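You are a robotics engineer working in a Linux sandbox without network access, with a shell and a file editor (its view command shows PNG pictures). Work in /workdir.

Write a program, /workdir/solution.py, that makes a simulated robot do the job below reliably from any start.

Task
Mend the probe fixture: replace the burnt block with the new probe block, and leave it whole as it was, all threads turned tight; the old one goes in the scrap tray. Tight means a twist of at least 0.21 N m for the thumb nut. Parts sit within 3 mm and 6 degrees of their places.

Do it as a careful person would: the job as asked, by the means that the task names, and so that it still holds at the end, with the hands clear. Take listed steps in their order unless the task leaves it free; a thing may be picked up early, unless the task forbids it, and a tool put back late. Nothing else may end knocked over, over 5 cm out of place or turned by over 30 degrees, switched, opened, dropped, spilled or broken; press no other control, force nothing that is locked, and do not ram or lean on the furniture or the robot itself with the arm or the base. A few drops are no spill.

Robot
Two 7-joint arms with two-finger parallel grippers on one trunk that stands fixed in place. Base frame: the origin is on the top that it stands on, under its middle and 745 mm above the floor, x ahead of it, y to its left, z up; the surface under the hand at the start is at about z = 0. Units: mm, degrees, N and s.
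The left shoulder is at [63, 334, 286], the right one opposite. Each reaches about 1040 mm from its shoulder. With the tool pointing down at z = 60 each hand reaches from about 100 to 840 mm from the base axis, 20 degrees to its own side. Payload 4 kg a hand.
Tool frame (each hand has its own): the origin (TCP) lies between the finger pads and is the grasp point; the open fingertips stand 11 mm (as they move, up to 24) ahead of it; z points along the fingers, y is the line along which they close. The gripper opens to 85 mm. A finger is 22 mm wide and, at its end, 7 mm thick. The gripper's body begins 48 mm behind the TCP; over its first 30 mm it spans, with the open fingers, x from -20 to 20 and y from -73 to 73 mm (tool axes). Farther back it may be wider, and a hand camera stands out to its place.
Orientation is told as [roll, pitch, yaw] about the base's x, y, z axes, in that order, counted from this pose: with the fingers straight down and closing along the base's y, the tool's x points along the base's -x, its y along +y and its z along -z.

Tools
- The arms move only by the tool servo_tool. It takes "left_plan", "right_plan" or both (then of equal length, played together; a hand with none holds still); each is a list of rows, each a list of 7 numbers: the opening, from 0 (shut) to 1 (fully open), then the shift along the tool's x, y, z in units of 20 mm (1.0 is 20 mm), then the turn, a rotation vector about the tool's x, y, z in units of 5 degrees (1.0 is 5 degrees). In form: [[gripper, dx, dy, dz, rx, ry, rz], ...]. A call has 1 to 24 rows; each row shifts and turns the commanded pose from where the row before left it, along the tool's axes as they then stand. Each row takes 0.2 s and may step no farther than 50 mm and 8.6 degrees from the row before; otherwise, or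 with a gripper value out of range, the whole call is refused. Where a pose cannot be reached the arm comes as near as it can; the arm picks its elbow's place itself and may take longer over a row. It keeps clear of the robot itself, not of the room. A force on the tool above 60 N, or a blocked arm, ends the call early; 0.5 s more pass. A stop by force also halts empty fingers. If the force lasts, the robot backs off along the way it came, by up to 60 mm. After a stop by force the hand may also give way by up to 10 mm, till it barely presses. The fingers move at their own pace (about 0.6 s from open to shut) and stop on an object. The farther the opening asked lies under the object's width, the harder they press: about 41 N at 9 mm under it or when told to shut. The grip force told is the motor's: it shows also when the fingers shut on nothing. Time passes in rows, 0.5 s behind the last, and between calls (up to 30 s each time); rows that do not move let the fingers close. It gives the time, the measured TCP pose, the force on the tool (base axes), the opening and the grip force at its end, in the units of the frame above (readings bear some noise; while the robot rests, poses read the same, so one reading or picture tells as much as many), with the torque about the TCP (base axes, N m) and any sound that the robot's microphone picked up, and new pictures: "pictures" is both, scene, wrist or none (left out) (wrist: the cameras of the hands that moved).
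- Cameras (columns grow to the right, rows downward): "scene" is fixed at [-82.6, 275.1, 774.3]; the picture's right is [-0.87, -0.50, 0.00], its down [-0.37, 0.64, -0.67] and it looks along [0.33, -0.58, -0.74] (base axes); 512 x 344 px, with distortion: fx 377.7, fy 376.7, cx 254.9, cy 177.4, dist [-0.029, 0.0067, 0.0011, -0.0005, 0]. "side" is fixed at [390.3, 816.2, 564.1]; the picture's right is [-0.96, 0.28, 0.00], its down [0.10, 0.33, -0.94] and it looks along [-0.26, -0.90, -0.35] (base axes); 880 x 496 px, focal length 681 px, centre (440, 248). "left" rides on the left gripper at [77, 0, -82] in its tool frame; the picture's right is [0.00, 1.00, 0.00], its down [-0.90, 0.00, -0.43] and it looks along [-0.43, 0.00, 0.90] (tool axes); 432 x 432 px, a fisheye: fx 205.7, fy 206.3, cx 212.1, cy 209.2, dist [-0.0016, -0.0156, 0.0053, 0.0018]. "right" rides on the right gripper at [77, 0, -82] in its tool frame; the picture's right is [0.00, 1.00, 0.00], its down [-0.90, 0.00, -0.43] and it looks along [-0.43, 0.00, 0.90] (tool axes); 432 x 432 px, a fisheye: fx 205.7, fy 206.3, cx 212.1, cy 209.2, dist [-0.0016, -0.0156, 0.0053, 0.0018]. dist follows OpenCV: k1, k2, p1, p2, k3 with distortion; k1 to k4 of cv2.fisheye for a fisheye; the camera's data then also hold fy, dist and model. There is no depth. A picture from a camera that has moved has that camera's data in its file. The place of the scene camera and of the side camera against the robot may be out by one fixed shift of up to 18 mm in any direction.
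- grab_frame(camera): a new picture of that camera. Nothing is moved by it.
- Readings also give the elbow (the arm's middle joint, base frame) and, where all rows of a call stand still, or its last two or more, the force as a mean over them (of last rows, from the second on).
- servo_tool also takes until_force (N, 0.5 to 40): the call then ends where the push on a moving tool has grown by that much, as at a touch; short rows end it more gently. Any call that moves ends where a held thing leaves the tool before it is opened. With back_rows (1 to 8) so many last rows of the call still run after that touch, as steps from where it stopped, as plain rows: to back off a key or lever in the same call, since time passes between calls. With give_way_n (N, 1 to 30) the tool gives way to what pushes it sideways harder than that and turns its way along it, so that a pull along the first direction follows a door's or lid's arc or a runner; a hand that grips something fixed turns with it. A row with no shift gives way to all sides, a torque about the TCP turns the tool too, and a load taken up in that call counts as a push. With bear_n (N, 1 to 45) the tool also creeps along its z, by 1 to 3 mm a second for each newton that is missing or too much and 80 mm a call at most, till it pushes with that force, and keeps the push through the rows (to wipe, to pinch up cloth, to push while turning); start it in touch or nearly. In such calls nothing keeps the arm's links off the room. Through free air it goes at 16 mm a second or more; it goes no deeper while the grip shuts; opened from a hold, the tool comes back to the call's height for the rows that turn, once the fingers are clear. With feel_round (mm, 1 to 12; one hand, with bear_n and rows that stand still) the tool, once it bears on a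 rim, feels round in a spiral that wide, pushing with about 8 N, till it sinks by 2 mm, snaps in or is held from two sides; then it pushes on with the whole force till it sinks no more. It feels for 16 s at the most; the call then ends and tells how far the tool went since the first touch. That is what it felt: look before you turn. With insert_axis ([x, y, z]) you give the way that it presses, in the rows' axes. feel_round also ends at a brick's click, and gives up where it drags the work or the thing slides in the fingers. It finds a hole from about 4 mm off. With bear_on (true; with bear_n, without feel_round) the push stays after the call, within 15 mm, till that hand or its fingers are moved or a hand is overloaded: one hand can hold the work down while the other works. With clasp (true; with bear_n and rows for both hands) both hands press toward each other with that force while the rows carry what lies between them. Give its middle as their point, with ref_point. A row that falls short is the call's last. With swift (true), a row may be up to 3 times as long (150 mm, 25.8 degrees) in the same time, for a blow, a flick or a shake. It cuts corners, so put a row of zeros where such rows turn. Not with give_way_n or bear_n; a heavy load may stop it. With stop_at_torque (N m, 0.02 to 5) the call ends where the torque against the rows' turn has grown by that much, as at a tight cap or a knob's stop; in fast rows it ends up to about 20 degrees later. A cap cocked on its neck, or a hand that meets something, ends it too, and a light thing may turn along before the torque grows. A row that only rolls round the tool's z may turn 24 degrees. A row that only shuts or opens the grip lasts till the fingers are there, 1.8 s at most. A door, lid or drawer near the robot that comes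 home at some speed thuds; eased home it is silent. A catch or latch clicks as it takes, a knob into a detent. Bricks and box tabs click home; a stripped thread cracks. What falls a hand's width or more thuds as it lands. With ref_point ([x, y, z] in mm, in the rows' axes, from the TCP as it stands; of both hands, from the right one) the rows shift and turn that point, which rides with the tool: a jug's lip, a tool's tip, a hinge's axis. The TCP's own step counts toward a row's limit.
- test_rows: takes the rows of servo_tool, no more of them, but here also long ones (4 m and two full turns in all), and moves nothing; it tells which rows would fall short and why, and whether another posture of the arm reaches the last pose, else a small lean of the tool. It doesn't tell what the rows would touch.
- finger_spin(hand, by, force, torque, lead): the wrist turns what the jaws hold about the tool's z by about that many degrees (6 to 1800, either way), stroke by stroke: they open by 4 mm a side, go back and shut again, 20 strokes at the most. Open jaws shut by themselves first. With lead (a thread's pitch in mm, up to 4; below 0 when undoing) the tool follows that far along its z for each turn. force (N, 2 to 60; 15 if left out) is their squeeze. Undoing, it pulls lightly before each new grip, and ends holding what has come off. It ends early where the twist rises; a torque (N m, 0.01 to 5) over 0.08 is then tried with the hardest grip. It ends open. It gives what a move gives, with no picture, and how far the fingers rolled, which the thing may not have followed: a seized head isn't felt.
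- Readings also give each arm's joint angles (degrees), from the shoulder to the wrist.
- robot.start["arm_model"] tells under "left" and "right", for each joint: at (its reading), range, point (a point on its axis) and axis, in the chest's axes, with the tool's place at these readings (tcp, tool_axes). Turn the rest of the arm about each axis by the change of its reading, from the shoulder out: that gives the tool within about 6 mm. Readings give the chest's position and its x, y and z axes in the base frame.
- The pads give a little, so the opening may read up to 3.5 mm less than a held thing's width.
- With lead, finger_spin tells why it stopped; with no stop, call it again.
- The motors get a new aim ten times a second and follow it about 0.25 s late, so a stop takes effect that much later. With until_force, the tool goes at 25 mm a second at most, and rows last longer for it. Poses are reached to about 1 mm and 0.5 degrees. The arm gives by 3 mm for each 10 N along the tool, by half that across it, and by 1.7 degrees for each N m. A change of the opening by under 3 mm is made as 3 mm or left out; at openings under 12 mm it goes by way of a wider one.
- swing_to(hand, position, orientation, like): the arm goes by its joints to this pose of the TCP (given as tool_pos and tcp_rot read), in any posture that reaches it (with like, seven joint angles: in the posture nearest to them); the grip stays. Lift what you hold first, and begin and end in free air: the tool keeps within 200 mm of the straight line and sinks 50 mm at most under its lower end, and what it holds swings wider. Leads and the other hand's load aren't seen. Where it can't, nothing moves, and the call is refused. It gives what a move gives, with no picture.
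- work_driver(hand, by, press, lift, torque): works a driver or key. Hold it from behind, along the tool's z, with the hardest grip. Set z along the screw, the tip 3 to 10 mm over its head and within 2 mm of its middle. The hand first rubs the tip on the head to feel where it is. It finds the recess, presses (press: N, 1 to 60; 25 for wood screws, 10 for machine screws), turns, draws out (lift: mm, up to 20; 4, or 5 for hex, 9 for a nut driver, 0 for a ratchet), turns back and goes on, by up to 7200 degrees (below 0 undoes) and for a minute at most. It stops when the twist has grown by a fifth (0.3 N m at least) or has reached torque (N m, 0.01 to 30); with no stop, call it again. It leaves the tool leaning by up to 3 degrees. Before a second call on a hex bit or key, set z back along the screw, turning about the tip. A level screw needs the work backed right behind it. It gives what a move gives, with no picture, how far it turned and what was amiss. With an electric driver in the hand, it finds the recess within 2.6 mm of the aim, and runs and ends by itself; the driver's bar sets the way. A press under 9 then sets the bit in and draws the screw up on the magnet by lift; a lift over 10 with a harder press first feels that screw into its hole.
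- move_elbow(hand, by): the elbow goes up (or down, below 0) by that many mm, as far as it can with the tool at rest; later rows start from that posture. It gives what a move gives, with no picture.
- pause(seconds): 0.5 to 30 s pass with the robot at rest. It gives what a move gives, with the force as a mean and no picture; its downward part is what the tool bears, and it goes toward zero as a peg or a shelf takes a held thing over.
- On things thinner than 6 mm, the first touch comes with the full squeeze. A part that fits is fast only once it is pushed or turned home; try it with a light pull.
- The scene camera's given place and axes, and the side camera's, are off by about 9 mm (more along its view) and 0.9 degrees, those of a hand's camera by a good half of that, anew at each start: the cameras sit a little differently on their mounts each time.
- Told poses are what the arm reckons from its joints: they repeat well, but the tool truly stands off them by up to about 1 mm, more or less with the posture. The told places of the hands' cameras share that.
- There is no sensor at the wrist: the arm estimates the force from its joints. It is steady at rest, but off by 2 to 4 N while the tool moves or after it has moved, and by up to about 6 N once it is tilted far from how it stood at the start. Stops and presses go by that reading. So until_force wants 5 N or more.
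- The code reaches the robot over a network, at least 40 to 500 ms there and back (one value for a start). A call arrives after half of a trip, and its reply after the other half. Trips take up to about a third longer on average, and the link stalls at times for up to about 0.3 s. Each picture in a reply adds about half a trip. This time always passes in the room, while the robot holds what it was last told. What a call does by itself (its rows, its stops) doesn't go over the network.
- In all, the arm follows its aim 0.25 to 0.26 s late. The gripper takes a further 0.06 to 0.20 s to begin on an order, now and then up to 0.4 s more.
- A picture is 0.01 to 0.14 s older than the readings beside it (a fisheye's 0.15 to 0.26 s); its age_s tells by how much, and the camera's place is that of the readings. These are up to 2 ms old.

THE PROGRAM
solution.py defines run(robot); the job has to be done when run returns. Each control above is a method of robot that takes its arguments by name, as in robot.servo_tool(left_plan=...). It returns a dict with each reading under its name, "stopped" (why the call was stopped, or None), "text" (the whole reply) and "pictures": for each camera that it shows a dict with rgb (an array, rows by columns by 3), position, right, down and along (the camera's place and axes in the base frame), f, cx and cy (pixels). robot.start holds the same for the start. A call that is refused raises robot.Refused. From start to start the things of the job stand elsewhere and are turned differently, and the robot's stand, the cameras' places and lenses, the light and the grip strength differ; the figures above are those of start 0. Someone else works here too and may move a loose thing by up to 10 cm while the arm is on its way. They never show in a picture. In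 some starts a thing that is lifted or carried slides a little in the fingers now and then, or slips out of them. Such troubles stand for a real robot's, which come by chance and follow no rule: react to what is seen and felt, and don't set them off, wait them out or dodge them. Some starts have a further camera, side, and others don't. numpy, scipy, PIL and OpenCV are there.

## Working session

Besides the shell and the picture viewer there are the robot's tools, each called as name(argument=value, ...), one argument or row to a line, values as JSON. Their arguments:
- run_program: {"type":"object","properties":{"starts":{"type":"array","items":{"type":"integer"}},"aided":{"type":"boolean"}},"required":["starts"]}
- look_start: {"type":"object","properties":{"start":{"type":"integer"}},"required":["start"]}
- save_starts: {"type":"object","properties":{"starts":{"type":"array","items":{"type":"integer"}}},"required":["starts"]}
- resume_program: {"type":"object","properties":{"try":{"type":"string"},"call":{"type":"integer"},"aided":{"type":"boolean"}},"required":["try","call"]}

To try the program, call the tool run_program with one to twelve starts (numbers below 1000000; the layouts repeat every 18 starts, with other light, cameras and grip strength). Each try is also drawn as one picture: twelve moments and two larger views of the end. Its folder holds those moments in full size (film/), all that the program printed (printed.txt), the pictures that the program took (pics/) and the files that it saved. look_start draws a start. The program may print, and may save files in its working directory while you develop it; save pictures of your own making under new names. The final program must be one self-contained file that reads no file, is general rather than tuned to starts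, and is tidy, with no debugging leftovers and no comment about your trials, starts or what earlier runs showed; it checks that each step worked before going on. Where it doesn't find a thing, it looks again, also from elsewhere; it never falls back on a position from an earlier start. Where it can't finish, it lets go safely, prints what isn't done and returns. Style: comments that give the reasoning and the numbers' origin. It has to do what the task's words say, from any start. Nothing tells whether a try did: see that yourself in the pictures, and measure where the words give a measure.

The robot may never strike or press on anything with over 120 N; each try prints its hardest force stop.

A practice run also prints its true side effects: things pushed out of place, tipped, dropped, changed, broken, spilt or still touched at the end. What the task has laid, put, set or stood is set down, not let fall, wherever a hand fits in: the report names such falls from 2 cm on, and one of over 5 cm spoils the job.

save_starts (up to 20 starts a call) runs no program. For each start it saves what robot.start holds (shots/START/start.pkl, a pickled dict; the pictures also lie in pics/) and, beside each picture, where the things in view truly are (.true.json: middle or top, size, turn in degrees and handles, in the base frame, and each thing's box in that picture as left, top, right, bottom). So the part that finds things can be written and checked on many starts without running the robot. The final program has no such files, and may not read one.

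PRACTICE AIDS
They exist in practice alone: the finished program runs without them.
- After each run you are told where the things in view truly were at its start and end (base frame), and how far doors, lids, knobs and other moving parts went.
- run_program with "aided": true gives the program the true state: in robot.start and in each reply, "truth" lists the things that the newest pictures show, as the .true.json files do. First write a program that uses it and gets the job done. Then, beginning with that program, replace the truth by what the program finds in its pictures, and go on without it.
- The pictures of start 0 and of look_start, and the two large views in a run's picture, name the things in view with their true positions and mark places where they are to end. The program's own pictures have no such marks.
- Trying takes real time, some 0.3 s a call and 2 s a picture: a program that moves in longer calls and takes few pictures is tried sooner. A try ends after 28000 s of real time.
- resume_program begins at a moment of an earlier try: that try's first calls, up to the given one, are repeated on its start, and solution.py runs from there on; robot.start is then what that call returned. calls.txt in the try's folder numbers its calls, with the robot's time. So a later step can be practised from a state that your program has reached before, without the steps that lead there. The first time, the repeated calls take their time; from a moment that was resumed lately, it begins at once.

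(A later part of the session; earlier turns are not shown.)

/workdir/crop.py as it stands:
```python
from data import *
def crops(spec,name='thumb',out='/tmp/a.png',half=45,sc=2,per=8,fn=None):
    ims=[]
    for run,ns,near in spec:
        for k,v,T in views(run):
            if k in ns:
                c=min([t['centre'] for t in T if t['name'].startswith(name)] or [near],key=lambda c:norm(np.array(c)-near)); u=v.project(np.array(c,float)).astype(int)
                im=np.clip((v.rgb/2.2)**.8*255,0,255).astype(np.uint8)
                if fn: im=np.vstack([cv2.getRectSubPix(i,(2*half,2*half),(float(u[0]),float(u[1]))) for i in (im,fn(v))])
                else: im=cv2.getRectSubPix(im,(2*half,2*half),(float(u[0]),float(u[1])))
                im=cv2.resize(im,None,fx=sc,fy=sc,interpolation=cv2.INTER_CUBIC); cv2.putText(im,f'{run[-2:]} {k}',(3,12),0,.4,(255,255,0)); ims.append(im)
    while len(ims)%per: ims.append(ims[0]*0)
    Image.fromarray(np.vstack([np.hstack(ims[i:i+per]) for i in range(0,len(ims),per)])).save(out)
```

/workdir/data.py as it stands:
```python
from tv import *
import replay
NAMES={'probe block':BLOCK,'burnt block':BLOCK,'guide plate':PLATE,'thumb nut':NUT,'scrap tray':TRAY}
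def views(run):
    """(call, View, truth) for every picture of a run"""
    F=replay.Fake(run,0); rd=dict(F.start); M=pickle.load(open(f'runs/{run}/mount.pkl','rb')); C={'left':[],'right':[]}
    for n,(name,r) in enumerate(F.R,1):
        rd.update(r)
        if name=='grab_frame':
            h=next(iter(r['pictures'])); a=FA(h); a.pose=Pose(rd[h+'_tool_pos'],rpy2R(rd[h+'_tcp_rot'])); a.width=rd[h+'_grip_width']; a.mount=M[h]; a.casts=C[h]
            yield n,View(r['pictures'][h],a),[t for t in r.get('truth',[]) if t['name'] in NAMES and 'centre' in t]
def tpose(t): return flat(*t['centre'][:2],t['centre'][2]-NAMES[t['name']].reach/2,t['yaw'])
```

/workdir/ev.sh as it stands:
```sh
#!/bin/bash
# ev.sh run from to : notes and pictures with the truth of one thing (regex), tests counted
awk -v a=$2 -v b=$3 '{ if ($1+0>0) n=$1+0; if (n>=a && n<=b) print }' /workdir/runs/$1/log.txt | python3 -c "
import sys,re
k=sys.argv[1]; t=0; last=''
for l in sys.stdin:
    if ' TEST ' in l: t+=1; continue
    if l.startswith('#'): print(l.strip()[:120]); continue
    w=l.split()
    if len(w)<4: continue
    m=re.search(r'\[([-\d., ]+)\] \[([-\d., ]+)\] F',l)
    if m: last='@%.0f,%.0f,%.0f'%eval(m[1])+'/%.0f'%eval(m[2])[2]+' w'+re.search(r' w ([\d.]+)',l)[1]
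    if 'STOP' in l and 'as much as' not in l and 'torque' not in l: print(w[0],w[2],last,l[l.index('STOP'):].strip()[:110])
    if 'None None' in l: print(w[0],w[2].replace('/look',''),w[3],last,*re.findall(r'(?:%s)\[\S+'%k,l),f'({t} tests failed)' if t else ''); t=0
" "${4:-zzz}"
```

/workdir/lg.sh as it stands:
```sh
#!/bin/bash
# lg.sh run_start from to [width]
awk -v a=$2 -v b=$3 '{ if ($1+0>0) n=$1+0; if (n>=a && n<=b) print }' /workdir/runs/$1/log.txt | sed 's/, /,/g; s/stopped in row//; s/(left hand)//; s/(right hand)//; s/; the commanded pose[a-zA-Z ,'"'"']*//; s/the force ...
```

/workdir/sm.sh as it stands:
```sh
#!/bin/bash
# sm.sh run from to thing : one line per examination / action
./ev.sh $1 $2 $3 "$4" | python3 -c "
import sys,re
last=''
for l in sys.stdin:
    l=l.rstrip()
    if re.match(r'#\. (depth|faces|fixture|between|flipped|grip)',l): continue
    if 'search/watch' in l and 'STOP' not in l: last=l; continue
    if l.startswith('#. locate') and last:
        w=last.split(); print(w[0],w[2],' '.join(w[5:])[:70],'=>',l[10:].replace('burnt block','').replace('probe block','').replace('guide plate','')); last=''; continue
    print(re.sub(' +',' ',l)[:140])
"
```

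run_program(
  starts=[116,98,99,81,134,135,152,153,118,119,120,121],
  aided=true,
)

```text
start 116: the program ran to its end; ended at 672 s after 381 calls; force stops 0; side effects: none; picture: runs/037_start116/film.png
truly, at the start (base frame, mm): probe block middle [46.0, 114.0, 15.0], turned -166.0 degrees; guide plate middle [177.0, -65.0, 45.0], turned -90.0 degrees; thumb nut middle [177.0, -3.0, 58.0], turned -90.0 degrees; thumb nut middle [177.0, -127.0, 58.0], turned -90.0 degrees; burnt block middle [177.0, -65.0, 39.0], turned -90.0 degrees; scrap tray top [197.0, -371.0, 4.0], turned -95.0 degrees; leaflet middle [372.0, 11.0, 133.0], turned -73.0 degrees; small pin carton middle [537.0, -565.0, 50.0], turned -89.0 degrees; scrap tray middle [197.0, -371.0, 20.0], turned -95.0 degrees
truly, at the end (base frame, mm): probe block middle [46.0, 114.0, 15.0], turned -166.0 degrees; guide plate middle [177.0, -65.0, 45.0], turned -90.0 degrees; thumb nut middle [177.0, -3.0, 58.0], turned -90.0 degrees; thumb nut middle [104.0, -143.0, 8.0], turned -14.0 degrees; burnt block middle [177.0, -65.0, 39.0], turned -90.0 degrees; scrap tray top [197.0, -371.0, 4.0], turned -95.0 degrees; small probe carton middle [547.0, 355.0, 50.0], turned -86.0 degrees; leaflet middle [372.0, 11.0, 133.0], turned -73.0 degrees
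nut [50, 51, 20, 22, 20]

sim 671.7 real 369 injected 0

start 98: the program ran to its end; ended at 757 s after 520 calls; force stops 0; side effects: none; picture: runs/037_start98/film.png
truly, at the start (base frame, mm): probe block middle [46.0, 114.0, 15.0], turned -166.0 degrees; guide plate middle [177.0, -65.0, 45.0], turned -90.0 degrees; thumb nut middle [177.0, -3.0, 58.0], turned -90.0 degrees; thumb nut middle [177.0, -127.0, 58.0], turned -90.0 degrees; burnt block middle [177.0, -65.0, 39.0], turned -90.0 degrees; scrap tray top [197.0, -371.0, 4.0], turned -95.0 degrees; small pin carton middle [537.0, -565.0, 50.0], turned -89.0 degrees; leaflet middle [372.0, 10.0, 133.0], turned -73.0 degrees
truly, at the end (base frame, mm): probe block middle [46.0, 114.0, 15.0], turned -166.0 degrees; guide plate middle [177.0, -65.0, 45.0], turned -90.0 degrees; thumb nut middle [278.0, -81.0, 8.0], turned 101.0 degrees; thumb nut middle [177.0, -127.0, 58.0], turned -90.0 degrees; burnt block middle [177.0, -65.0, 39.0], turned -90.0 degrees; scrap tray top [197.0, -372.0, 4.0], turned -95.0 degrees; small probe carton middle [547.0, 355.0, 50.0], turned -86.0 degrees; leaflet middle [373.0, 10.0, 133.0], turned -73.0 degrees; long red sleeve middle [165.0, 529.0, 20.0], turned -90.0 degrees; long red sleeve middle [129.0, 529.0, 20.0], turned -90.0 degrees
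nut2 [84, 18, 17, 74, 17]
[433] Trouble the thumb nut is no longer between the fingers
[445] Trouble stopped in row 2 (left hand): the held thing left the tool; the commanded pose is now the measured one
[467] Trouble the thumb nut is no longer between the fingers
sim 756.6 real 428 injected 0

start 99: the program ran to its end; ended at 483 s after 343 calls; force stops 0; side effects: none; picture: runs/037_start99/film.png
truly, at the start (base frame, mm): probe block middle [73.0, 166.0, 15.0], turned 47.0 degrees; guide plate middle [127.0, -15.0, 45.0], turned -90.0 degrees; thumb nut middle [127.0, 47.0, 58.0], turned -90.0 degrees; thumb nut middle [127.0, -77.0, 58.0], turned -90.0 degrees; burnt block middle [127.0, -15.0, 39.0], turned -90.0 degrees; scrap tray top [212.0, -315.0, 4.0], turned -103.0 degrees; leaflet middle [346.0, 55.0, 133.0], turned -103.0 degrees; scrap tray middle [212.0, -315.0, 20.0], turned -103.0 degrees; small pin carton middle [487.0, -515.0, 50.0], turned -89.0 degrees
truly, at the end (base frame, mm): probe block middle [73.0, 166.0, 15.0], turned 47.0 degrees; guide plate middle [127.0, -15.0, 45.0], turned -90.0 degrees; thumb nut middle [205.0, -15.0, 8.0], turned 29.0 degrees; thumb nut middle [127.0, -77.0, 58.0], turned -90.0 degrees; burnt block middle [127.0, -15.0, 39.0], turned -90.0 degrees; scrap tray top [212.0, -315.0, 4.0], turned -103.0 degrees; leaflet middle [346.0, 55.0, 133.0], turned -103.0 degrees; small probe carton middle [497.0, 405.0, 50.0], turned -86.0 degrees
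nut2 [41, 38, 15, 45, 16]

sim 483.2 real 320 injected 0

start 81: the program ran to its end; ended at 483 s after 350 calls; force stops 0; side effects: none; picture: runs/037_start81/film.png
truly, at the start (base frame, mm): probe block middle [73.0, 166.0, 15.0], turned 47.0 degrees; guide plate middle [127.0, -15.0, 45.0], turned -90.0 degrees; thumb nut middle [127.0, 47.0, 58.0], turned -90.0 degrees; thumb nut middle [127.0, -77.0, 58.0], turned -90.0 degrees; burnt block middle [127.0, -15.0, 39.0], turned -90.0 degrees; scrap tray top [212.0, -315.0, 4.0], turned -103.0 degrees; leaflet middle [346.0, 55.0, 133.0], turned -103.0 degrees; scrap tray middle [212.0, -315.0, 20.0], turned -103.0 degrees; small probe carton middle [497.0, 405.0, 50.0], turned -86.0 degrees; small pin carton middle [487.0, -515.0, 50.0], turned -89.0 degrees
truly, at the end (base frame, mm): probe block middle [73.0, 166.0, 15.0], turned 47.0 degrees; guide plate middle [127.0, -15.0, 45.0], turned -90.0 degrees; thumb nut middle [127.0, 47.0, 58.0], turned -90.0 degrees; thumb nut middle [123.0, -157.0, 8.0], turned 165.0 degrees; burnt block middle [127.0, -15.0, 39.0], turned -90.0 degrees; scrap tray top [212.0, -315.0, 4.0], turned -103.0 degrees; leaflet middle [346.0, 55.0, 133.0], turned -103.0 degrees; small probe carton middle [497.0, 405.0, 50.0], turned -86.0 degrees
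nut [81, 15, 42, 16, 15]

sim 483.3 real 303 injected 0

start 134: the program ran to its end; ended at 738 s after 439 calls; force stops 0; side effects: none; picture: runs/037_start134/film.png
truly, at the start (base frame, mm): probe block middle [46.0, 114.0, 15.0], turned -166.0 degrees; guide plate middle [177.0, -65.0, 45.0], turned -90.0 degrees; thumb nut middle [177.0, -3.0, 58.0], turned -90.0 degrees; thumb nut middle [177.0, -127.0, 58.0], turned -90.0 degrees; burnt block middle [177.0, -65.0, 39.0], turned -90.0 degrees; scrap tray top [197.0, -371.0, 4.0], turned -95.0 degrees; leaflet middle [372.0, 11.0, 133.0], turned -73.0 degrees; small pin carton middle [537.0, -565.0, 50.0], turned -89.0 degrees; small probe carton middle [547.0, 355.0, 50.0], turned -86.0 degrees
truly, at the end (base frame, mm): probe block middle [46.0, 114.0, 15.0], turned -166.0 degrees; guide plate middle [177.0, -65.0, 45.0], turned -90.0 degrees; thumb nut middle [274.0, -217.0, 8.0], turned 50.0 degrees; thumb nut middle [177.0, -127.0, 58.0], turned -90.0 degrees; burnt block middle [177.0, -65.0, 39.0], turned -90.0 degrees; scrap tray top [197.0, -372.0, 4.0], turned -95.0 degrees; small probe carton middle [547.0, 355.0, 50.0], turned -86.0 degrees; leaflet middle [372.0, 11.0, 133.0], turned -73.0 degrees
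nut2 [19, 17, 20, 19, 47]
[123] Trouble the thumb nut is no longer between the fingers
sim 738.1 real 397 injected 0

start 135: the program ran to its end; ended at 948 s after 1301 calls; force stops 0; side effects: none; picture: runs/037_start135/film.png
truly, at the start (base frame, mm): probe block middle [73.0, 166.0, 15.0], turned 47.0 degrees; guide plate middle [127.0, -15.0, 45.0], turned -90.0 degrees; thumb nut middle [127.0, 47.0, 58.0], turned -90.0 degrees; thumb nut middle [127.0, -77.0, 58.0], turned -90.0 degrees; burnt block middle [127.0, -15.0, 39.0], turned -90.0 degrees; scrap tray top [212.0, -315.0, 4.0], turned -103.0 degrees; leaflet middle [346.0, 55.0, 133.0], turned -103.0 degrees; small pin carton middle [487.0, -515.0, 50.0], turned -89.0 degrees; small probe carton middle [497.0, 405.0, 50.0], turned -86.0 degrees; scrap tray middle [212.0, -315.0, 20.0], turned -103.0 degrees
truly, at the end (base frame, mm): probe block middle [73.0, 166.0, 15.0], turned 47.0 degrees; guide plate middle [127.0, -15.0, 45.0], turned -90.0 degrees; thumb nut middle [61.0, -7.0, 8.0], turned 15.0 degrees; thumb nut middle [127.0, -77.0, 58.0], turned -90.0 degrees; burnt block middle [127.0, -15.0, 39.0], turned -90.0 degrees; scrap tray top [212.0, -315.0, 4.0], turned -103.0 degrees
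[70] Trouble stopped in row 2 (left hand): the held thing left the tool; the commanded pose is now the measured one
[89] The thumb nut is not where it was last seen.
[304] thumb nut: the fingers closed to 23 mm on the thumb nut.
[1077] thumb nut: no hand can get at the thumb nut.
[1270] Trouble no hand can get at the thumb nut
)-s.t0>s.limit*1.3: raise RuntimeError('dev limit')
                                                    ^^^^^^^^^^^^^^^^^^^^^^^^^^^^^^^
RuntimeError: dev limit

sim 943.0 real 734 injected 0

start 152: the program ran to its end; ended at 568 s after 379 calls; force stops 0; side effects: none; picture: runs/037_start152/film.png
truly, at the start (base frame, mm): probe block middle [46.0, 114.0, 15.0], turned -166.0 degrees; guide plate middle [177.0, -65.0, 45.0], turned -90.0 degrees; thumb nut middle [177.0, -3.0, 58.0], turned -90.0 degrees; thumb nut middle [177.0, -127.0, 58.0], turned -90.0 degrees; burnt block middle [177.0, -65.0, 39.0], turned -90.0 degrees; scrap tray top [197.0, -371.0, 4.0], turned -95.0 degrees; leaflet middle [372.0, 10.0, 133.0], turned -73.0 degrees; small pin carton middle [537.0, -565.0, 50.0], turned -89.0 degrees; scrap tray middle [197.0, -371.0, 20.0], turned -95.0 degrees
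truly, at the end (base frame, mm): probe block middle [46.0, 114.0, 15.0], turned -166.0 degrees; guide plate middle [177.0, -65.0, 45.0], turned -90.0 degrees; thumb nut middle [177.0, -3.0, 58.0], turned -90.0 degrees; thumb nut middle [61.0, -154.0, 8.0], turned -135.0 degrees; burnt block middle [177.0, -65.0, 39.0], turned -90.0 degrees; scrap tray top [197.0, -371.0, 4.0], turned -95.0 degrees; small probe carton middle [547.0, 355.0, 50.0], turned -86.0 degrees; leaflet middle [372.0, 10.0, 133.0], turned -73.0 degrees
nut [81, 18, 14, 45, 44]

sim 567.9 real 333 injected 0

start 153: the program ran to its end; ended at 643 s after 554 calls; force stops 0; side effects: none; picture: runs/037_start153/film.png
truly, at the start (base frame, mm): probe block middle [73.0, 166.0, 15.0], turned 47.0 degrees; guide plate middle [127.0, -15.0, 45.0], turned -90.0 degrees; thumb nut middle [127.0, 47.0, 58.0], turned -90.0 degrees; thumb nut middle [127.0, -77.0, 58.0], turned -90.0 degrees; burnt block middle [127.0, -15.0, 39.0], turned -90.0 degrees; scrap tray top [212.0, -315.0, 4.0], turned -103.0 degrees; leaflet middle [346.0, 55.0, 133.0], turned -103.0 degrees; small pin carton middle [487.0, -515.0, 50.0], turned -89.0 degrees; small probe carton middle [497.0, 405.0, 50.0], turned -86.0 degrees; scrap tray middle [212.0, -315.0, 20.0], turned -103.0 degrees
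truly, at the end (base frame, mm): probe block middle [73.0, 166.0, 15.0], turned 47.0 degrees; guide plate middle [127.0, -15.0, 45.0], turned -90.0 degrees; thumb nut middle [127.0, 47.0, 58.0], turned -90.0 degrees; thumb nut middle [0.0, -121.0, 8.0], turned -99.0 degrees; burnt block middle [127.0, -15.0, 39.0], turned -90.0 degrees; scrap tray top [212.0, -315.0, 4.0], turned -103.0 degrees; leaflet middle [346.0, 55.0, 133.0], turned -103.0 degrees; small probe carton middle [497.0, 405.0, 50.0], turned -86.0 degrees
nut [15, 40, 17, 16, 40]

sim 643.1 real 407 injected 0

start 118: the program ran to its end; ended at 543 s after 367 calls; force stops 0; side effects: none; picture: runs/037_start118/film.png
truly, at the start (base frame, mm): probe block middle [154.0, -67.0, 15.0], turned 30.0 degrees; guide plate middle [177.0, -265.0, 45.0], turned -90.0 degrees; thumb nut middle [177.0, -203.0, 58.0], turned -90.0 degrees; thumb nut middle [177.0, -327.0, 58.0], turned -90.0 degrees; burnt block middle [177.0, -265.0, 39.0], turned -90.0 degrees; scrap tray top [151.0, -542.0, 4.0], turned -122.0 degrees; leaflet middle [426.0, -347.0, 133.0], turned -107.0 degrees; small probe carton middle [547.0, 155.0, 50.0], turned -86.0 degrees; small pin carton middle [537.0, -765.0, 50.0], turned -89.0 degrees; scrap tray middle [151.0, -542.0, 20.0], turned -122.0 degrees
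truly, at the end (base frame, mm): probe block middle [154.0, -67.0, 15.0], turned 30.0 degrees; guide plate middle [177.0, -265.0, 45.0], turned -90.0 degrees; thumb nut middle [177.0, -203.0, 58.0], turned -90.0 degrees; thumb nut middle [214.0, -279.0, 29.0], turned -33.0 degrees; burnt block middle [177.0, -265.0, 39.0], turned -90.0 degrees; scrap tray top [151.0, -542.0, 4.0], turned -122.0 degrees; leaflet middle [385.0, 565.0, 133.0], turned -90.0 degrees; small probe carton middle [547.0, 155.0, 50.0], turned -86.0 degrees
nut [14, 37, 'the thumb nut could not be brought to the mat']
[109] The thumb nut is not where it was last seen.
[179] The thumb nut is not where it was last seen.
[242] The thumb nut is not where it was last seen.
[332] thumb nut: no hand can get at the thumb nut.
[347] thumb nut: no hand can get at the thumb nut.
[362] thumb nut: no hand can get at the thumb nut.
sim 543.0 real 338 injected 0

start 119: the program ran to its end; ended at 453 s after 256 calls; force stops 0; side effects: none; picture: runs/037_start119/film.png
truly, at the start (base frame, mm): probe block middle [289.0, 281.0, 15.0], turned -77.0 degrees; guide plate middle [177.0, 135.0, 45.0], turned -90.0 degrees; thumb nut middle [177.0, 197.0, 58.0], turned -90.0 degrees; thumb nut middle [177.0, 73.0, 58.0], turned -90.0 degrees; burnt block middle [177.0, 135.0, 39.0], turned -90.0 degrees; scrap tray top [212.0, -124.0, 4.0], turned -54.0 degrees; leaflet middle [460.0, 163.0, 133.0], turned -85.0 degrees; small probe carton middle [547.0, 555.0, 50.0], turned -86.0 degrees; scrap tray middle [212.0, -124.0, 20.0], turned -54.0 degrees
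truly, at the end (base frame, mm): probe block middle [289.0, 281.0, 15.0], turned -77.0 degrees; guide plate middle [177.0, 135.0, 45.0], turned -90.0 degrees; thumb nut middle [177.0, 197.0, 58.0], turned -90.0 degrees; thumb nut middle [212.0, 90.0, 29.0], turned 105.0 degrees; burnt block middle [177.0, 135.0, 39.0], turned -90.0 degrees; scrap tray top [212.0, -124.0, 4.0], turned -54.0 degrees; scrap tray middle [212.0, -124.0, 20.0], turned -54.0 degrees; leaflet middle [460.0, 163.0, 133.0], turned -85.0 degrees
nut [19, 48, 19, 'the thumb nut could not be brought to the mat']
[191] thumb nut: no hand can get at the thumb nut.
[206] thumb nut: no hand can get at the thumb nut.
[221] thumb nut: no hand can get at the thumb nut.
[236] thumb nut: no hand can get at the thumb nut.
[251] thumb nut: no hand can get at the thumb nut.
sim 452.7 real 263 injected 0

start 120: the program ran to its end; ended at 676 s after 454 calls; force stops 0; side effects: none; picture: runs/037_start120/film.png
truly, at the start (base frame, mm): probe block middle [181.0, -94.0, 15.0], turned -47.0 degrees; guide plate middle [177.0, -265.0, 45.0], turned -90.0 degrees; thumb nut middle [177.0, -203.0, 58.0], turned -90.0 degrees; thumb nut middle [177.0, -327.0, 58.0], turned -90.0 degrees; burnt block middle [177.0, -265.0, 39.0], turned -90.0 degrees; scrap tray top [154.0, -584.0, 4.0], turned -105.0 degrees; small pin carton middle [537.0, -765.0, 50.0], turned -89.0 degrees; leaflet middle [468.0, -223.0, 133.0], turned -108.0 degrees; scrap tray middle [154.0, -584.0, 20.0], turned -105.0 degrees; small probe carton middle [547.0, 155.0, 50.0], turned -86.0 degrees
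truly, at the end (base frame, mm): probe block middle [181.0, -94.0, 15.0], turned -47.0 degrees; guide plate middle [177.0, -265.0, 45.0], turned -90.0 degrees; thumb nut middle [177.0, -203.0, 58.0], turned -90.0 degrees; thumb nut middle [288.0, -89.0, 8.0], turned 102.0 degrees; burnt block middle [177.0, -265.0, 39.0], turned -90.0 degrees; scrap tray top [154.0, -584.0, 4.0], turned -105.0 degrees; long red sleeve middle [165.0, 329.0, 20.0], turned -90.0 degrees; long red sleeve middle [129.0, 329.0, 20.0], turned -90.0 degrees; long red sleeve middle [129.0, 361.0, 20.0], turned -90.0 degrees; leaflet middle [386.0, 565.0, 133.0], turned -90.0 degrees; small probe carton middle [547.0, 155.0, 50.0], turned -86.0 degrees
nut [61, 41, 46, 42, 43]
[113] thumb nut: the arm fell short.
sim 676.1 real 397 injected 0

start 121: the program ran to its end; ended at 688 s after 466 calls; force stops 0; side effects: none; picture: runs/037_start121/film.png
truly, at the start (base frame, mm): probe block middle [107.0, 60.0, 15.0], turned -96.0 degrees; guide plate middle [177.0, -265.0, 45.0], turned -90.0 degrees; thumb nut middle [177.0, -203.0, 58.0], turned -90.0 degrees; thumb nut middle [177.0, -327.0, 58.0], turned -90.0 degrees; burnt block middle [177.0, -265.0, 39.0], turned -90.0 degrees; scrap tray top [105.0, -561.0, 4.0], turned -105.0 degrees; small pin carton middle [537.0, -765.0, 50.0], turned -89.0 degrees; leaflet middle [464.0, -204.0, 133.0], turned -92.0 degrees; small probe carton middle [547.0, 155.0, 50.0], turned -86.0 degrees; scrap tray middle [105.0, -561.0, 20.0], turned -105.0 degrees
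truly, at the end (base frame, mm): probe block middle [107.0, 60.0, 15.0], turned -96.0 degrees; guide plate middle [177.0, -265.0, 45.0], turned -90.0 degrees; thumb nut middle [177.0, -203.0, 58.0], turned -90.0 degrees; thumb nut middle [288.0, -215.0, 8.0], turned -137.0 degrees; burnt block middle [177.0, -265.0, 39.0], turned -90.0 degrees; scrap tray top [105.0, -561.0, 4.0], turned -105.0 degrees; leaflet middle [386.0, 565.0, 133.0], turned -90.0 degrees; small probe carton middle [547.0, 155.0, 50.0], turned -86.0 degrees
nut [16, 17, 14, 52, 41]
[418] The thumb nut is not where it was last seen.
sim 687.6 real 396 injected 0
```

```bash
cd /workdir && ./sm.sh 037_start118 285 350 thumb | head -30; ./sm.sh 037_start119 175 210 thumb | head; echo; ./sm.sh 037_start135 60 330 thumb | head -50;  echo; ./lg.sh 037_start98 425 470 190 | grep -v TEST | head -50
```

```text
302 l thumb[177,-203,58]-90/0 thumb[214,-279,29]-33/90 => [ 211.2 -287.4   28.6] 97 0.37 0.72 0.0
#. fitted [(0.17, 16, 13), (0.19, 25, 92), (0.07, 19, 22), (0.31, 24, 87)]
## Trouble with the thumb nut: no hand can get at the thumb nut.
317 l thumb[177,-203,58]-90/0 thumb[214,-279,29]-33/90 => [ 211.  -287.4   29. ] 97 0.34 0.69 0.0
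#. fitted [(0.21, 14, 11), (0.12, 24, 85), (0.07, 26, 17), (0.29, 26, 87)]
## Trouble with the thumb nut: no hand can get at the thumb nut.
332 l thumb[177,-203,58]-90/0 thumb[214,-279,29]-33/90 => [ 209.9 -286.6   29.7] 94 0.36 0.7 0.0
#. fitted [(0.19, 15, 10), (0.17, 25, 88), (0.1, 23, 15), (0.36, 26, 85)]
## Trouble with the thumb nut: no hand can get at the thumb nut.
347 l thumb[177,-203,58]-90/0 thumb[214,-279,29]-33/90 => [ 210.9 -286.5   29.3] 98 0.35 0.7 0.0
#. fitted [(0.12, 15, 21), (0.17, 23, 85), (0.1, 20, 16), (0.33, 25, 86)]
## Trouble with the thumb nut: no hand can get at the thumb nut.
#. DROP 3 [228. 50. 84.]
191 r thumb[177,197,58]-90/0 thumb[212,90,29]105/89 => [202.6  87.7  29.5] 93 0.35 0.63 0.0
#. fitted [(0.4, 13, 15), (0.17, 25, 83), (0.24, 20, 23), (0.14, 33, 78)]
## Trouble with the thumb nut: no hand can get at the thumb nut.
206 r thumb[177,197,58]-90/0 thumb[212,90,29]105/89 => [202.9  87.6  30. ] 93 0.36 0.65 0.0
#. fitted [(0.24, 15, 20), (0.17, 27, 79), (0.17, 20, 25), (0.12, 31, 78)]
## Trouble with the thumb nut: no hand can get at the thumb nut.

61 set_aside l @112,-168,56/150 w52.4 thumb[112,-168,8]-140/0 thumb[127,-77,58]-90/0
#. remeasure thumb nut 1.0 [0.7 0.5]
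## The thumb nut is on the mat.
65 pick l @112,-168,56/90 w52.4 thumb[112,-168,8]-140/0 thumb[127,-77,58]-90/0
#. remeasure thumb nut 1.0 [0.6 0.3]
68 pick l @110,-169,27/90 w52.4 thumb[112,-168,8]-140/0 thumb[127,-77,58]-90/0
70 pick/lift/follow @110,-169,40/90 w18.4 STOP stopped in row 2 (left hand): the held thing left the tool; the commanded pose is now the mea
## Trouble stopped in row 2 (left hand): the held thing left the tool; the commanded pose is now the measured one
71 back_off/grip @110,-169,40/90 w18.4 STOP stopped in row 1 (left hand): the held thing left the tool; the commanded pose is now the measur
#. review scrap tray [ 204. -310. 0.] [ 209. -315. 0.]
85 l thumb[110,-166,8]-140/0 thumb[127,-77,58]-90/0 => [ 110.2 -164.4    5.3] 22 0.91 0.7 0.0
#. fitted [(0.9, -2, 1), (0.93, -2, 1), (0.62, 1, 2), (0.67, 1, 3)]
89 pick l @109,-166,57/90 w52.4 thumb[166,-160,8]-140/0 thumb[127,-77,58]-90/0
#. remeasure thumb nut 0.0 [0. 0.]
## The thumb nut is not where it was last seen.
93 pick l @164,-162,56/60 w52.4 thumb[166,-160,8]-140/0 thumb[127,-77,58]-90/0
#. remeasure thumb nut 1.0 [0.6 0. ]
96 pick l @164,-161,28/60 w52.4 thumb[166,-160,8]-140/0 thumb[127,-77,58]-90/0
#. DROP 0 [159. -4. 99.]
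117 l thumb[140,27,58]-128/0 thumb[127,-77,58]-90/0 => [140.5  24.   63.6] 65 0.25 0.41 0.03
#. fitted [(0.73, 49, 4), (0.19, 65, 62), (0.5, 53, 8), (0.26, 65, 64)]
121 pick l @140,24,103/164 w51.6 thumb[140,27,58]-128/0 thumb[127,-77,58]-90/0
#. remeasure thumb nut 0.0 [0. 0.]
129 set_aside/measure_grip l @35,-171,43/135 w29.6 thumb[35,-171,18]-156/0 thumb[127,-77,58]-90/0
146 l thumb[35,-171,8]-156/0 thumb[127,-77,58]-90/0 => [  34.1 -168.9    5.1] 20 0.98 1.0 0.0
#. fitted [(1.0, -1, 3), (1.0, -2, 3), (0.62, 3, 3), (0.6, 3, 3)]
## The thumb nut is on the mat.
150 pick l @35,-170,56/75 w51.6 thumb[35,-171,8]-156/0 thumb[127,-77,58]-90/0
#. remeasure thumb nut 1.0 [1.1 0.1]
153 pick l @34,-171,28/75 w51.6 thumb[35,-171,8]-156/0 thumb[127,-77,58]-90/0
#. DROP 1 [116. 25. 104.]
173 l thumb[105,1,58]-137/0 thumb[127,-77,58]-90/0 => [104.5   3.8  58.7] 45 0.51 0.43 0.0
#. fitted [(0.88, 49, 5), (0.5, 50, 26), (0.33, 55, 2), (0.24, 55, 25)]
177 pick l @101,2,106/28 w52.4 thumb[105,1,58]-137/0 thumb[127,-77,58]-90/0
#. remeasure thumb nut 1.0 [0.8 2.4]
185 set_aside/measure_grip l @108,-169,40/30 w28.8 thumb[112,-168,21]-135/3 thumb[127,-77,58]-90/0
190 set_aside l @109,-171,49/30 w52.4 thumb[113,-169,8]-135/0 thumb[127,-77,58]-90/0
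#. remeasure thumb nut 1.0 [1.6 0. ]
## The thumb nut is on the mat.
194 pick l @112,-170,56/90 w52.4 thumb[113,-169,8]-135/0 thumb[127,-77,58]-90/0
#. remeasure thumb nut 1.0 [0.7 0.2]
197 pick l @112,-170,28/90 w52.0 thumb[113,-169,8]-135/0 thumb[127,-77,58]-90/0
#. DROP 2 [124. 11. 125.]
217 l thumb[123,-5,62]-138/0 thumb[127,-77,58]-90/0 => [120.8  -3.9  56.4] 31 0.33 0.47 0.01
#. fitted [(0.68, 53, 10), (0.52, 51, 20), (0.6, 53, 9), (0.67, 53, 13)]
224 pick l @127,-12,108/149 w52.0 thumb[123,-5,62]-138/0 thumb[127,-77,58]-90/0 (3 tests failed)
#. remeasure thumb nut 0.14 [1.6 0.3]
235 set_aside/measure_grip l @44,-161,41/30 w28.8 thumb[33,-168,24]107/31 thumb[127,-77,58]-90/0 (3 tests failed)
240 set_aside l @44,-161,50/30 w36.0 thumb[28,-170,8]102/0 thumb[127,-77,58]-90/0
#. remeasure thumb nut 1.0 [5.5 0.1]

425 631.3 search/watch/follow l 1  [263.7,-128.0,155.4] [-0.2,-0.2,0.2] F [1.6,-1.4,0.5] Tz -0.04 w 0.0  
426 631.3 search/watch/look/look l 0  None None F None Tz 0 w None   probe[46,114,15]-166/0 guide[177,-65,45]-90/0 thumb[263,-58,8]108/0 thumb[177,-127,58]-90/0 burnt[177,-65,39]-90/0 scrap[
#. locate [263.5 -58.    2.8] 13 0.92 0.71 0.0
#. fitted [(0.9,-3,2),(0.92,-3,2),(0.88,0,5),(0.88,1,4)]
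## The thumb nut is on the mat.
429 635.2 pick/approach/follow l 4  [258.0,-57.6,56.9] [-0.1,-19.9,3.2] F [3.6,-2.4,1.3] Tz 0.02 w 51.6  
430 635.2 pick/look/look l 0  None None F None Tz 0 w None   probe[46,114,15]-166/0 guide[177,-65,45]-90/0 thumb[263,-58,8]108/0 thumb[177,-127,58]-90/0 burnt[177,-65,39]-90/0 scrap[197,-372
#. remeasure thumb nut 0.96 [3.8 0.1]
#. flipped 0.0
431 636.9 pick/follow l 2  [254.5,-58.0,56.5] [-0.1,-19.8,3.2] F [3.5,-1.2,2.1] Tz 0.01 w 51.6  
432 639.1 pick/feel_to l 8 {'until_force': 9.0} [254.3,-57.5,27.7] [0.3,-20.2,3.1] F [1.5,-1.6,1.6] Tz 0.06 w 51.6  
433 639.1 pick/look/look l 0  None None F None Tz 0 w None   probe[46,114,15]-166/0 guide[177,-65,45]-90/0 thumb[263,-58,8]108/0 thumb[177,-127,58]-90/0 burnt[177,-65,39]-90/0 scrap[197,-372
#. between 0.0 [0. 0.]
## Trouble the thumb nut is no longer between the fingers
434 640.5 back_off/grip l 2  [254.4,-57.6,28.1] [0.3,-20.2,3.1] F [1.6,-1.7,1.6] Tz 0.06 w 51.6  
435 641.7 back_off/rise/follow l 2  [254.2,-57.3,32.9] [0.2,-20.2,3.1] F [1.9,-1.4,1.2] Tz -0.2 w 51.6  
438 648.7 pick/approach/follow l 24  [233.9,-58.1,58.7] [-1.7,12.7,158.8] F [1.9,-1.5,-1.7] Tz -0.04 w 37.6  
439 651.1 pick/approach/follow l 9  [253.4,-57.3,56.8] [-0.2,20.1,-176.8] F [2.1,-2.9,0.5] Tz 0.04 w 37.6  
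440 651.1 pick/look/look l 0  None None F None Tz 0 w None   probe[46,114,15]-166/0 guide[177,-65,45]-90/0 thumb[263,-58,8]108/0 thumb[177,-127,58]-90/0 burnt[177,-65,39]-90/0 scrap[197,-372
#. remeasure thumb nut 1.0 [5.3 0.3]
#. flipped 1.0
441 652.7 pick/follow l 2  [258.7,-55.9,56.7] [-0.2,20.1,-176.7] F [1.4,-2.6,0.7] Tz -0.02 w 37.6  
442 654.9 pick/feel_to l 8 {'until_force': 9.0} [259.0,-56.1,27.7] [-0.2,20.1,-176.7] F [2.4,-2.0,0.6] Tz 0.11 w 37.6  
443 654.9 pick/look/look l 0  None None F None Tz 0 w None   probe[46,114,15]-166/0 guide[177,-65,45]-90/0 thumb[263,-58,8]108/0 thumb[177,-127,58]-90/0 burnt[177,-65,39]-90/0 scrap[197,-372
#. between 0.89 [0.3 0.5]
444 656.5 pick/grip l 2  [258.7,-56.5,28.0] [-0.2,20.1,-176.7] F [2.9,-2.2,1.4] Tz 0.07 w 28.8  
445 657.9 pick/lift/follow l 2  [258.6,-56.2,54.7] [-0.2,20.1,-176.7] F [1.0,-1.8,2.2] Tz -0.14 w 17.6 STOP  2 : the held thing left the tool
## Trouble  2 : the held thing left the tool
446 659.1 back_off/grip l 2  [258.6,-56.1,54.6] [-0.2,20.1,-176.7] F [0.8,-2.1,2.4] Tz -0.12 w 17.6  
447 660.5 back_off/rise/follow l 3  [259.2,-56.1,125.6] [-0.1,20.1,-176.7] F [0.6,-4.6,1.9] Tz 0.05 w 17.6  
449 662.3 search/watch/follow l 4  [265.0,-55.4,215.3] [0.1,0.1,180.0] F [2.5,-0.1,0.2] Tz -0.08 w 17.6  
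450 662.3 search/watch/look/look l 0  None None F None Tz 0 w None   probe[46,114,15]-166/0 guide[177,-65,45]-90/0 thumb[260,-53,8]105/0 thumb[177,-127,58]-90/0 burnt[177,-65,39]-90/0 scrap[
452 664.8 search/watch/follow l 5  [190.6,-127.6,154.8] [0.1,0.0,149.7] F [0.6,-2.0,0.2] Tz 0.02 w 17.6  
453 664.8 search/watch/look/look l 0  None None F None Tz 0 w None   probe[46,114,15]-166/0 guide[177,-65,45]-90/0 thumb[260,-53,8]105/0 thumb[177,-127,58]-90/0 burnt[177,-65,39]-90/0 scrap[
455 668.6 search/watch/follow l 13  [191.4,12.9,155.0] [-0.2,0.1,60.1] F [2.1,-4.0,1.2] Tz -0.03 w 17.6  
456 668.6 search/watch/look/look l 0  None None F None Tz 0 w None   probe[46,114,15]-166/0 guide[177,-65,45]-90/0 thumb[260,-53,8]105/0 thumb[177,-127,58]-90/0 burnt[177,-65,39]-90/0 scrap[
458 674.0 search/watch/follow l 21  [191.0,13.4,154.5] [-0.2,0.0,-149.9] F [0.7,-2.6,1.1] Tz -0.1 w 17.6  
459 674.0 search/watch/look/look l 0  None None F None Tz 0 w None   probe[46,114,15]-166/0 guide[177,-65,45]-90/0 thumb[260,-53,8]105/0 thumb[177,-127,58]-90/0 burnt[177,-65,39]-90/0 scrap[
#. locate [258.8 -53.3   4.6] 15 1.01 0.99 0.0
#. fitted [(0.87,-3,2),(0.89,-3,2),(0.88,1,2),(0.88,1,2)]
462 681.6 pick/approach/follow l 24  [246.2,-45.7,67.3] [-0.8,-17.8,26.4] F [2.6,-2.4,-0.1] Tz 0.14 w 52.8  
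463 683.1 pick/approach/follow l 4  [253.1,-53.0,56.1] [0.2,-19.7,3.5] F [2.6,-1.7,0.9] Tz 0.01 w 52.8  
464 683.1 pick/look/look l 0  None None F None Tz 0 w None   probe[46,114,15]-166/0 guide[177,-65,45]-90/0 thumb[260,-53,8]105/0 thumb[177,-127,58]-90/0 burnt[177,-65,39]-90/0 scrap[197,-372
#. remeasure thumb nut 1.0 [2.2 0.1]
#. flipped 0.0
465 684.6 pick/follow l 2  [251.3,-52.9,56.1] [0.2,-19.8,3.5] F [2.0,-1.3,1.3] Tz -0.02 w 52.8  
466 686.7 pick/feel_to l 7 {'until_force': 9.0} [250.8,-53.2,27.4] [-0.2,-20.1,3.2] F [1.3,-2.3,0.0] Tz 0.02 w 52.8  
467 686.7 pick/look/look l 0  None None F None Tz 0 w None   probe[46,114,15]-166/0 guide[177,-65,45]-90/0 thumb[260,-53,8]105/0 thumb[177,-127,58]-90/0 burnt[177,-65,39]-90/0 scrap[197,-372
#. between 0.0 [0. 0.]
## Trouble the thumb nut is no longer between the fingers
```

```bash
cd /workdir && python - <<'EOF'
from crop import *
crops([('037_start118',range(320,333),[214,-279,29]),('037_start119',range(180,192),[212,90,29]),('037_start98',range(428,434),[278,-81,8]),('037_start134',range(118,124),[274,-217,8])],half=40,sc=3,per=6)
EOF
```

```text
(no output)
```

View /tmp/a.png

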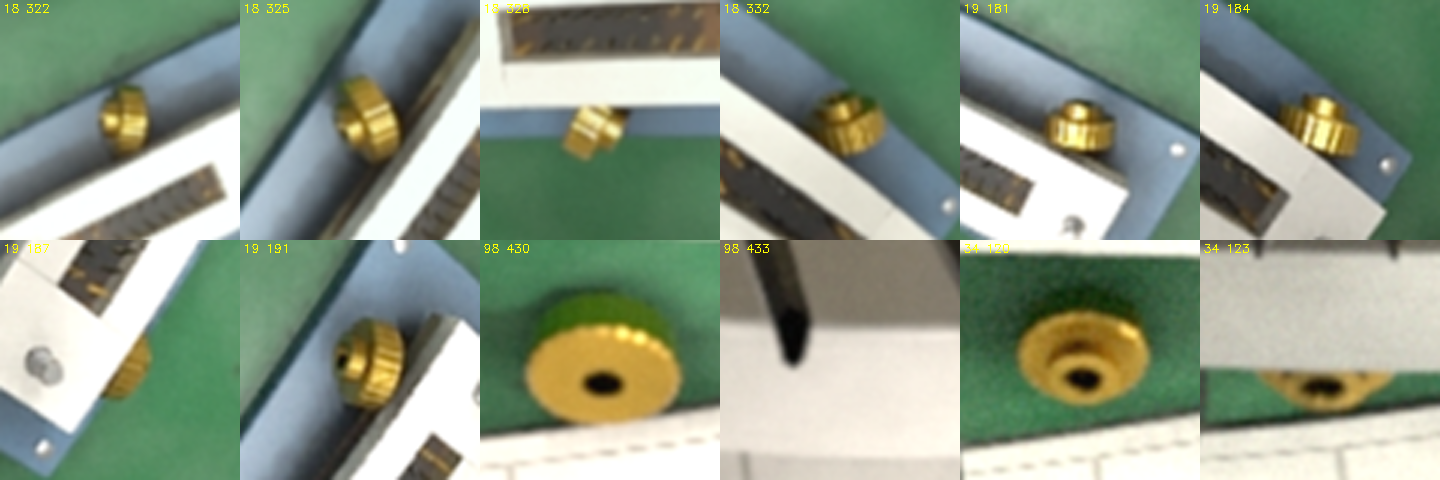

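```bash
cd /workdir && ./sm.sh 037_start135 255 360 thumb | sed 's/thumb\[127,-77,58\]-90\/0//' | head -30; ./lg.sh 037_start135 299 306 170| grep -v TEST; ./sm.sh 037_start118 85 250 thumb | sed 's/thumb\[177,-203,58\]-90\/0//' | grep -B3 -A1 "not where"; ./lg.sh 037_start120 108 116 200
```

```text
277 l thumb[64,1,15]19/145  => [59.  -0.1 14.7] 85 0.35 0.69 0.0
#. fitted [(0.31, 2, 24), (0.37, 16, 106), (0.29, 1, 11), (0.36, 15, 88)]
287 pick/shove/calibrate/watch r @126,-15,145/-90 w85.2 thumb[64,1,15]19/145  (1 tests failed)
290 pick/shove/calibrate/watch r @126,-15,145/180 w85.2 thumb[64,1,15]19/145 
294 pick/shove/calibrate/watch r @126,-15,144/0 w85.2 thumb[64,1,15]19/145 
#. calibrated right 3 0.81 [ 2.3 -3.3 0.7 0.7 0.2 0.2] [126.3 -15.2 0. ]
301 pick r @72,-6,57/156 w51.1 thumb[64,1,15]19/145  (2 tests failed)
#. remeasure thumb nut 0.0 [0. 0.]
## Trouble with the thumb nut: the fingers closed to 23 mm on the thumb nut.
327 r thumb[60,-4,14]18/154  => [56.5 -4.8 13.8] 76 0.25 0.62 0.01
#. fitted [(0.39, 1, 14), (0.19, 15, 80), (0.62, 5, 28), (0.24, 5, 75)]
299 484.2 pick/approach/follow r 24  [77.7,-7.1,84.0] [0.1,0.0,178.8] F [0.8,0.2,1.7] Tz 0.01 w 51.1  
300 486.1 pick/approach/follow r 6  [71.7,-5.7,57.0] [0.1,-0.1,156.4] F [1.0,0.0,2.0] Tz 0.2 w 51.1  
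301 486.1 pick/look/look r 0  None None F None Tz 0 w None   probe[73,166,15]47/0 guide[127,-15,45]-90/0 thumb[64,1,15]19/145 thumb[127,-77,58]-90/0 burnt[127,-15,39]-90/
#. remeasure thumb nut 0.0 [0. 0.]
302 487.7 pick/follow r 2  [71.7,-5.7,56.9] [0.1,-0.1,156.4] F [1.0,0.1,1.9] Tz 0.2 w 51.1  
303 489.6 pick/feel_to r 6 {'until_force': 9.0} [71.5,-5.4,36.7] [0.1,-0.1,156.4] F [0.3,0.4,1.1] Tz 0.05 w 51.1  
304 491.1 pick/grip r 2  [70.3,-4.4,42.6] [0.1,-0.4,156.4] F [-1.3,-1.8,14.7] Tz -0.1 w 22.8  
## Trouble with the thumb nut: the fingers closed to 23 mm on the thumb nut.
305 493.4 back_off/grip r 2  [69.9,-5.1,44.5] [0.4,-0.6,156.5] F [-0.5,-0.6,1.3] Tz 0.1 w 34.0  
306 494.8 back_off/rise/follow r 3  [71.5,-4.9,125.2] [-0.1,0.1,156.5] F [0.6,-0.8,1.5] Tz -0.02 w 34.0  
## The thumb nut is on the mat.
109 pick l @247,-310,54/-174 w51.7  thumb[306,-269,8]-28/180
#. remeasure thumb nut 0.0 [0. 0.]
## The thumb nut is not where it was last seen.
115 pick/stand_up/first_way/calibrate/watch r @316,-265,144/-60 w85.1  thumb[306,-269,8]-28/180
--
#. fitted [(1.0, -1, 4), (1.0, -1, 5), (0.74, 3, 5), (0.67, 3, 4)]
179 pick l @298,-76,56/133 w51.7  thumb[298,-78,8]180/0
#. remeasure thumb nut 0.14 [3.3 0.2]
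## The thumb nut is not where it was last seen.
192 l  thumb[298,-78,8]180/0 => [295.9 -77.8   6.2] 29 0.8 0.53 0.0
--
## The thumb nut is on the mat.
242 pick l @290,-168,56/120 w52.4  thumb[289,-169,8]-140/0
#. remeasure thumb nut 0.0 [1.7 0. ]
## The thumb nut is not where it was last seen.
110 231.8 pick/approach/follow l 11  [178.9,-328.2,112.5] [-0.6,2.8,162.8] F [1.4,0.6,-1.5] Tz -0.02 w 51.7  
111 231.8 pick/look/look l 0  None None F None Tz 0 w None   probe[181,-94,15]-47/0 guide[177,-265,45]-90/0 thumb[177,-203,58]-90/0 thumb[177,-327,65]-163/0 burnt[177,-265,39]-90/0 scrap[154,-584,20]-
#. remeasure thumb nut 0.93 [3.1 0.1]
112 233.3 pick/follow l 2  [177.9,-327.2,112.5] [-0.6,2.8,162.9] F [1.1,0.1,-1.0] Tz -0.01 w 51.7  
113 237.3 pick/feel_to l 8 {'until_force': 9.0} [178.4,-327.4,105.1] [-0.5,2.7,162.8] F [1.2,0.5,1.0] Tz 0.01 w 51.7  
## Trouble with the thumb nut: the arm fell short.
114 238.4 back_off/grip l 2  [178.4,-327.6,105.6] [-0.5,2.8,162.8] F [1.0,0.5,1.2] Tz 0.01 w 51.7  
115 239.5 back_off/rise/follow l 2  [178.4,-327.6,105.5] [-0.5,2.8,162.8] F [1.2,0.5,1.1] Tz 0.01 w 51.7  
116 240.9 pick/approach/route/raise_elbow l 0 {'by': 143.89999999999998} [178.4,-327.6,105.6] [-0.5,2.8,162.8] F [1.1,0.6,1.0] Tz 0.01 w 51.7  
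```

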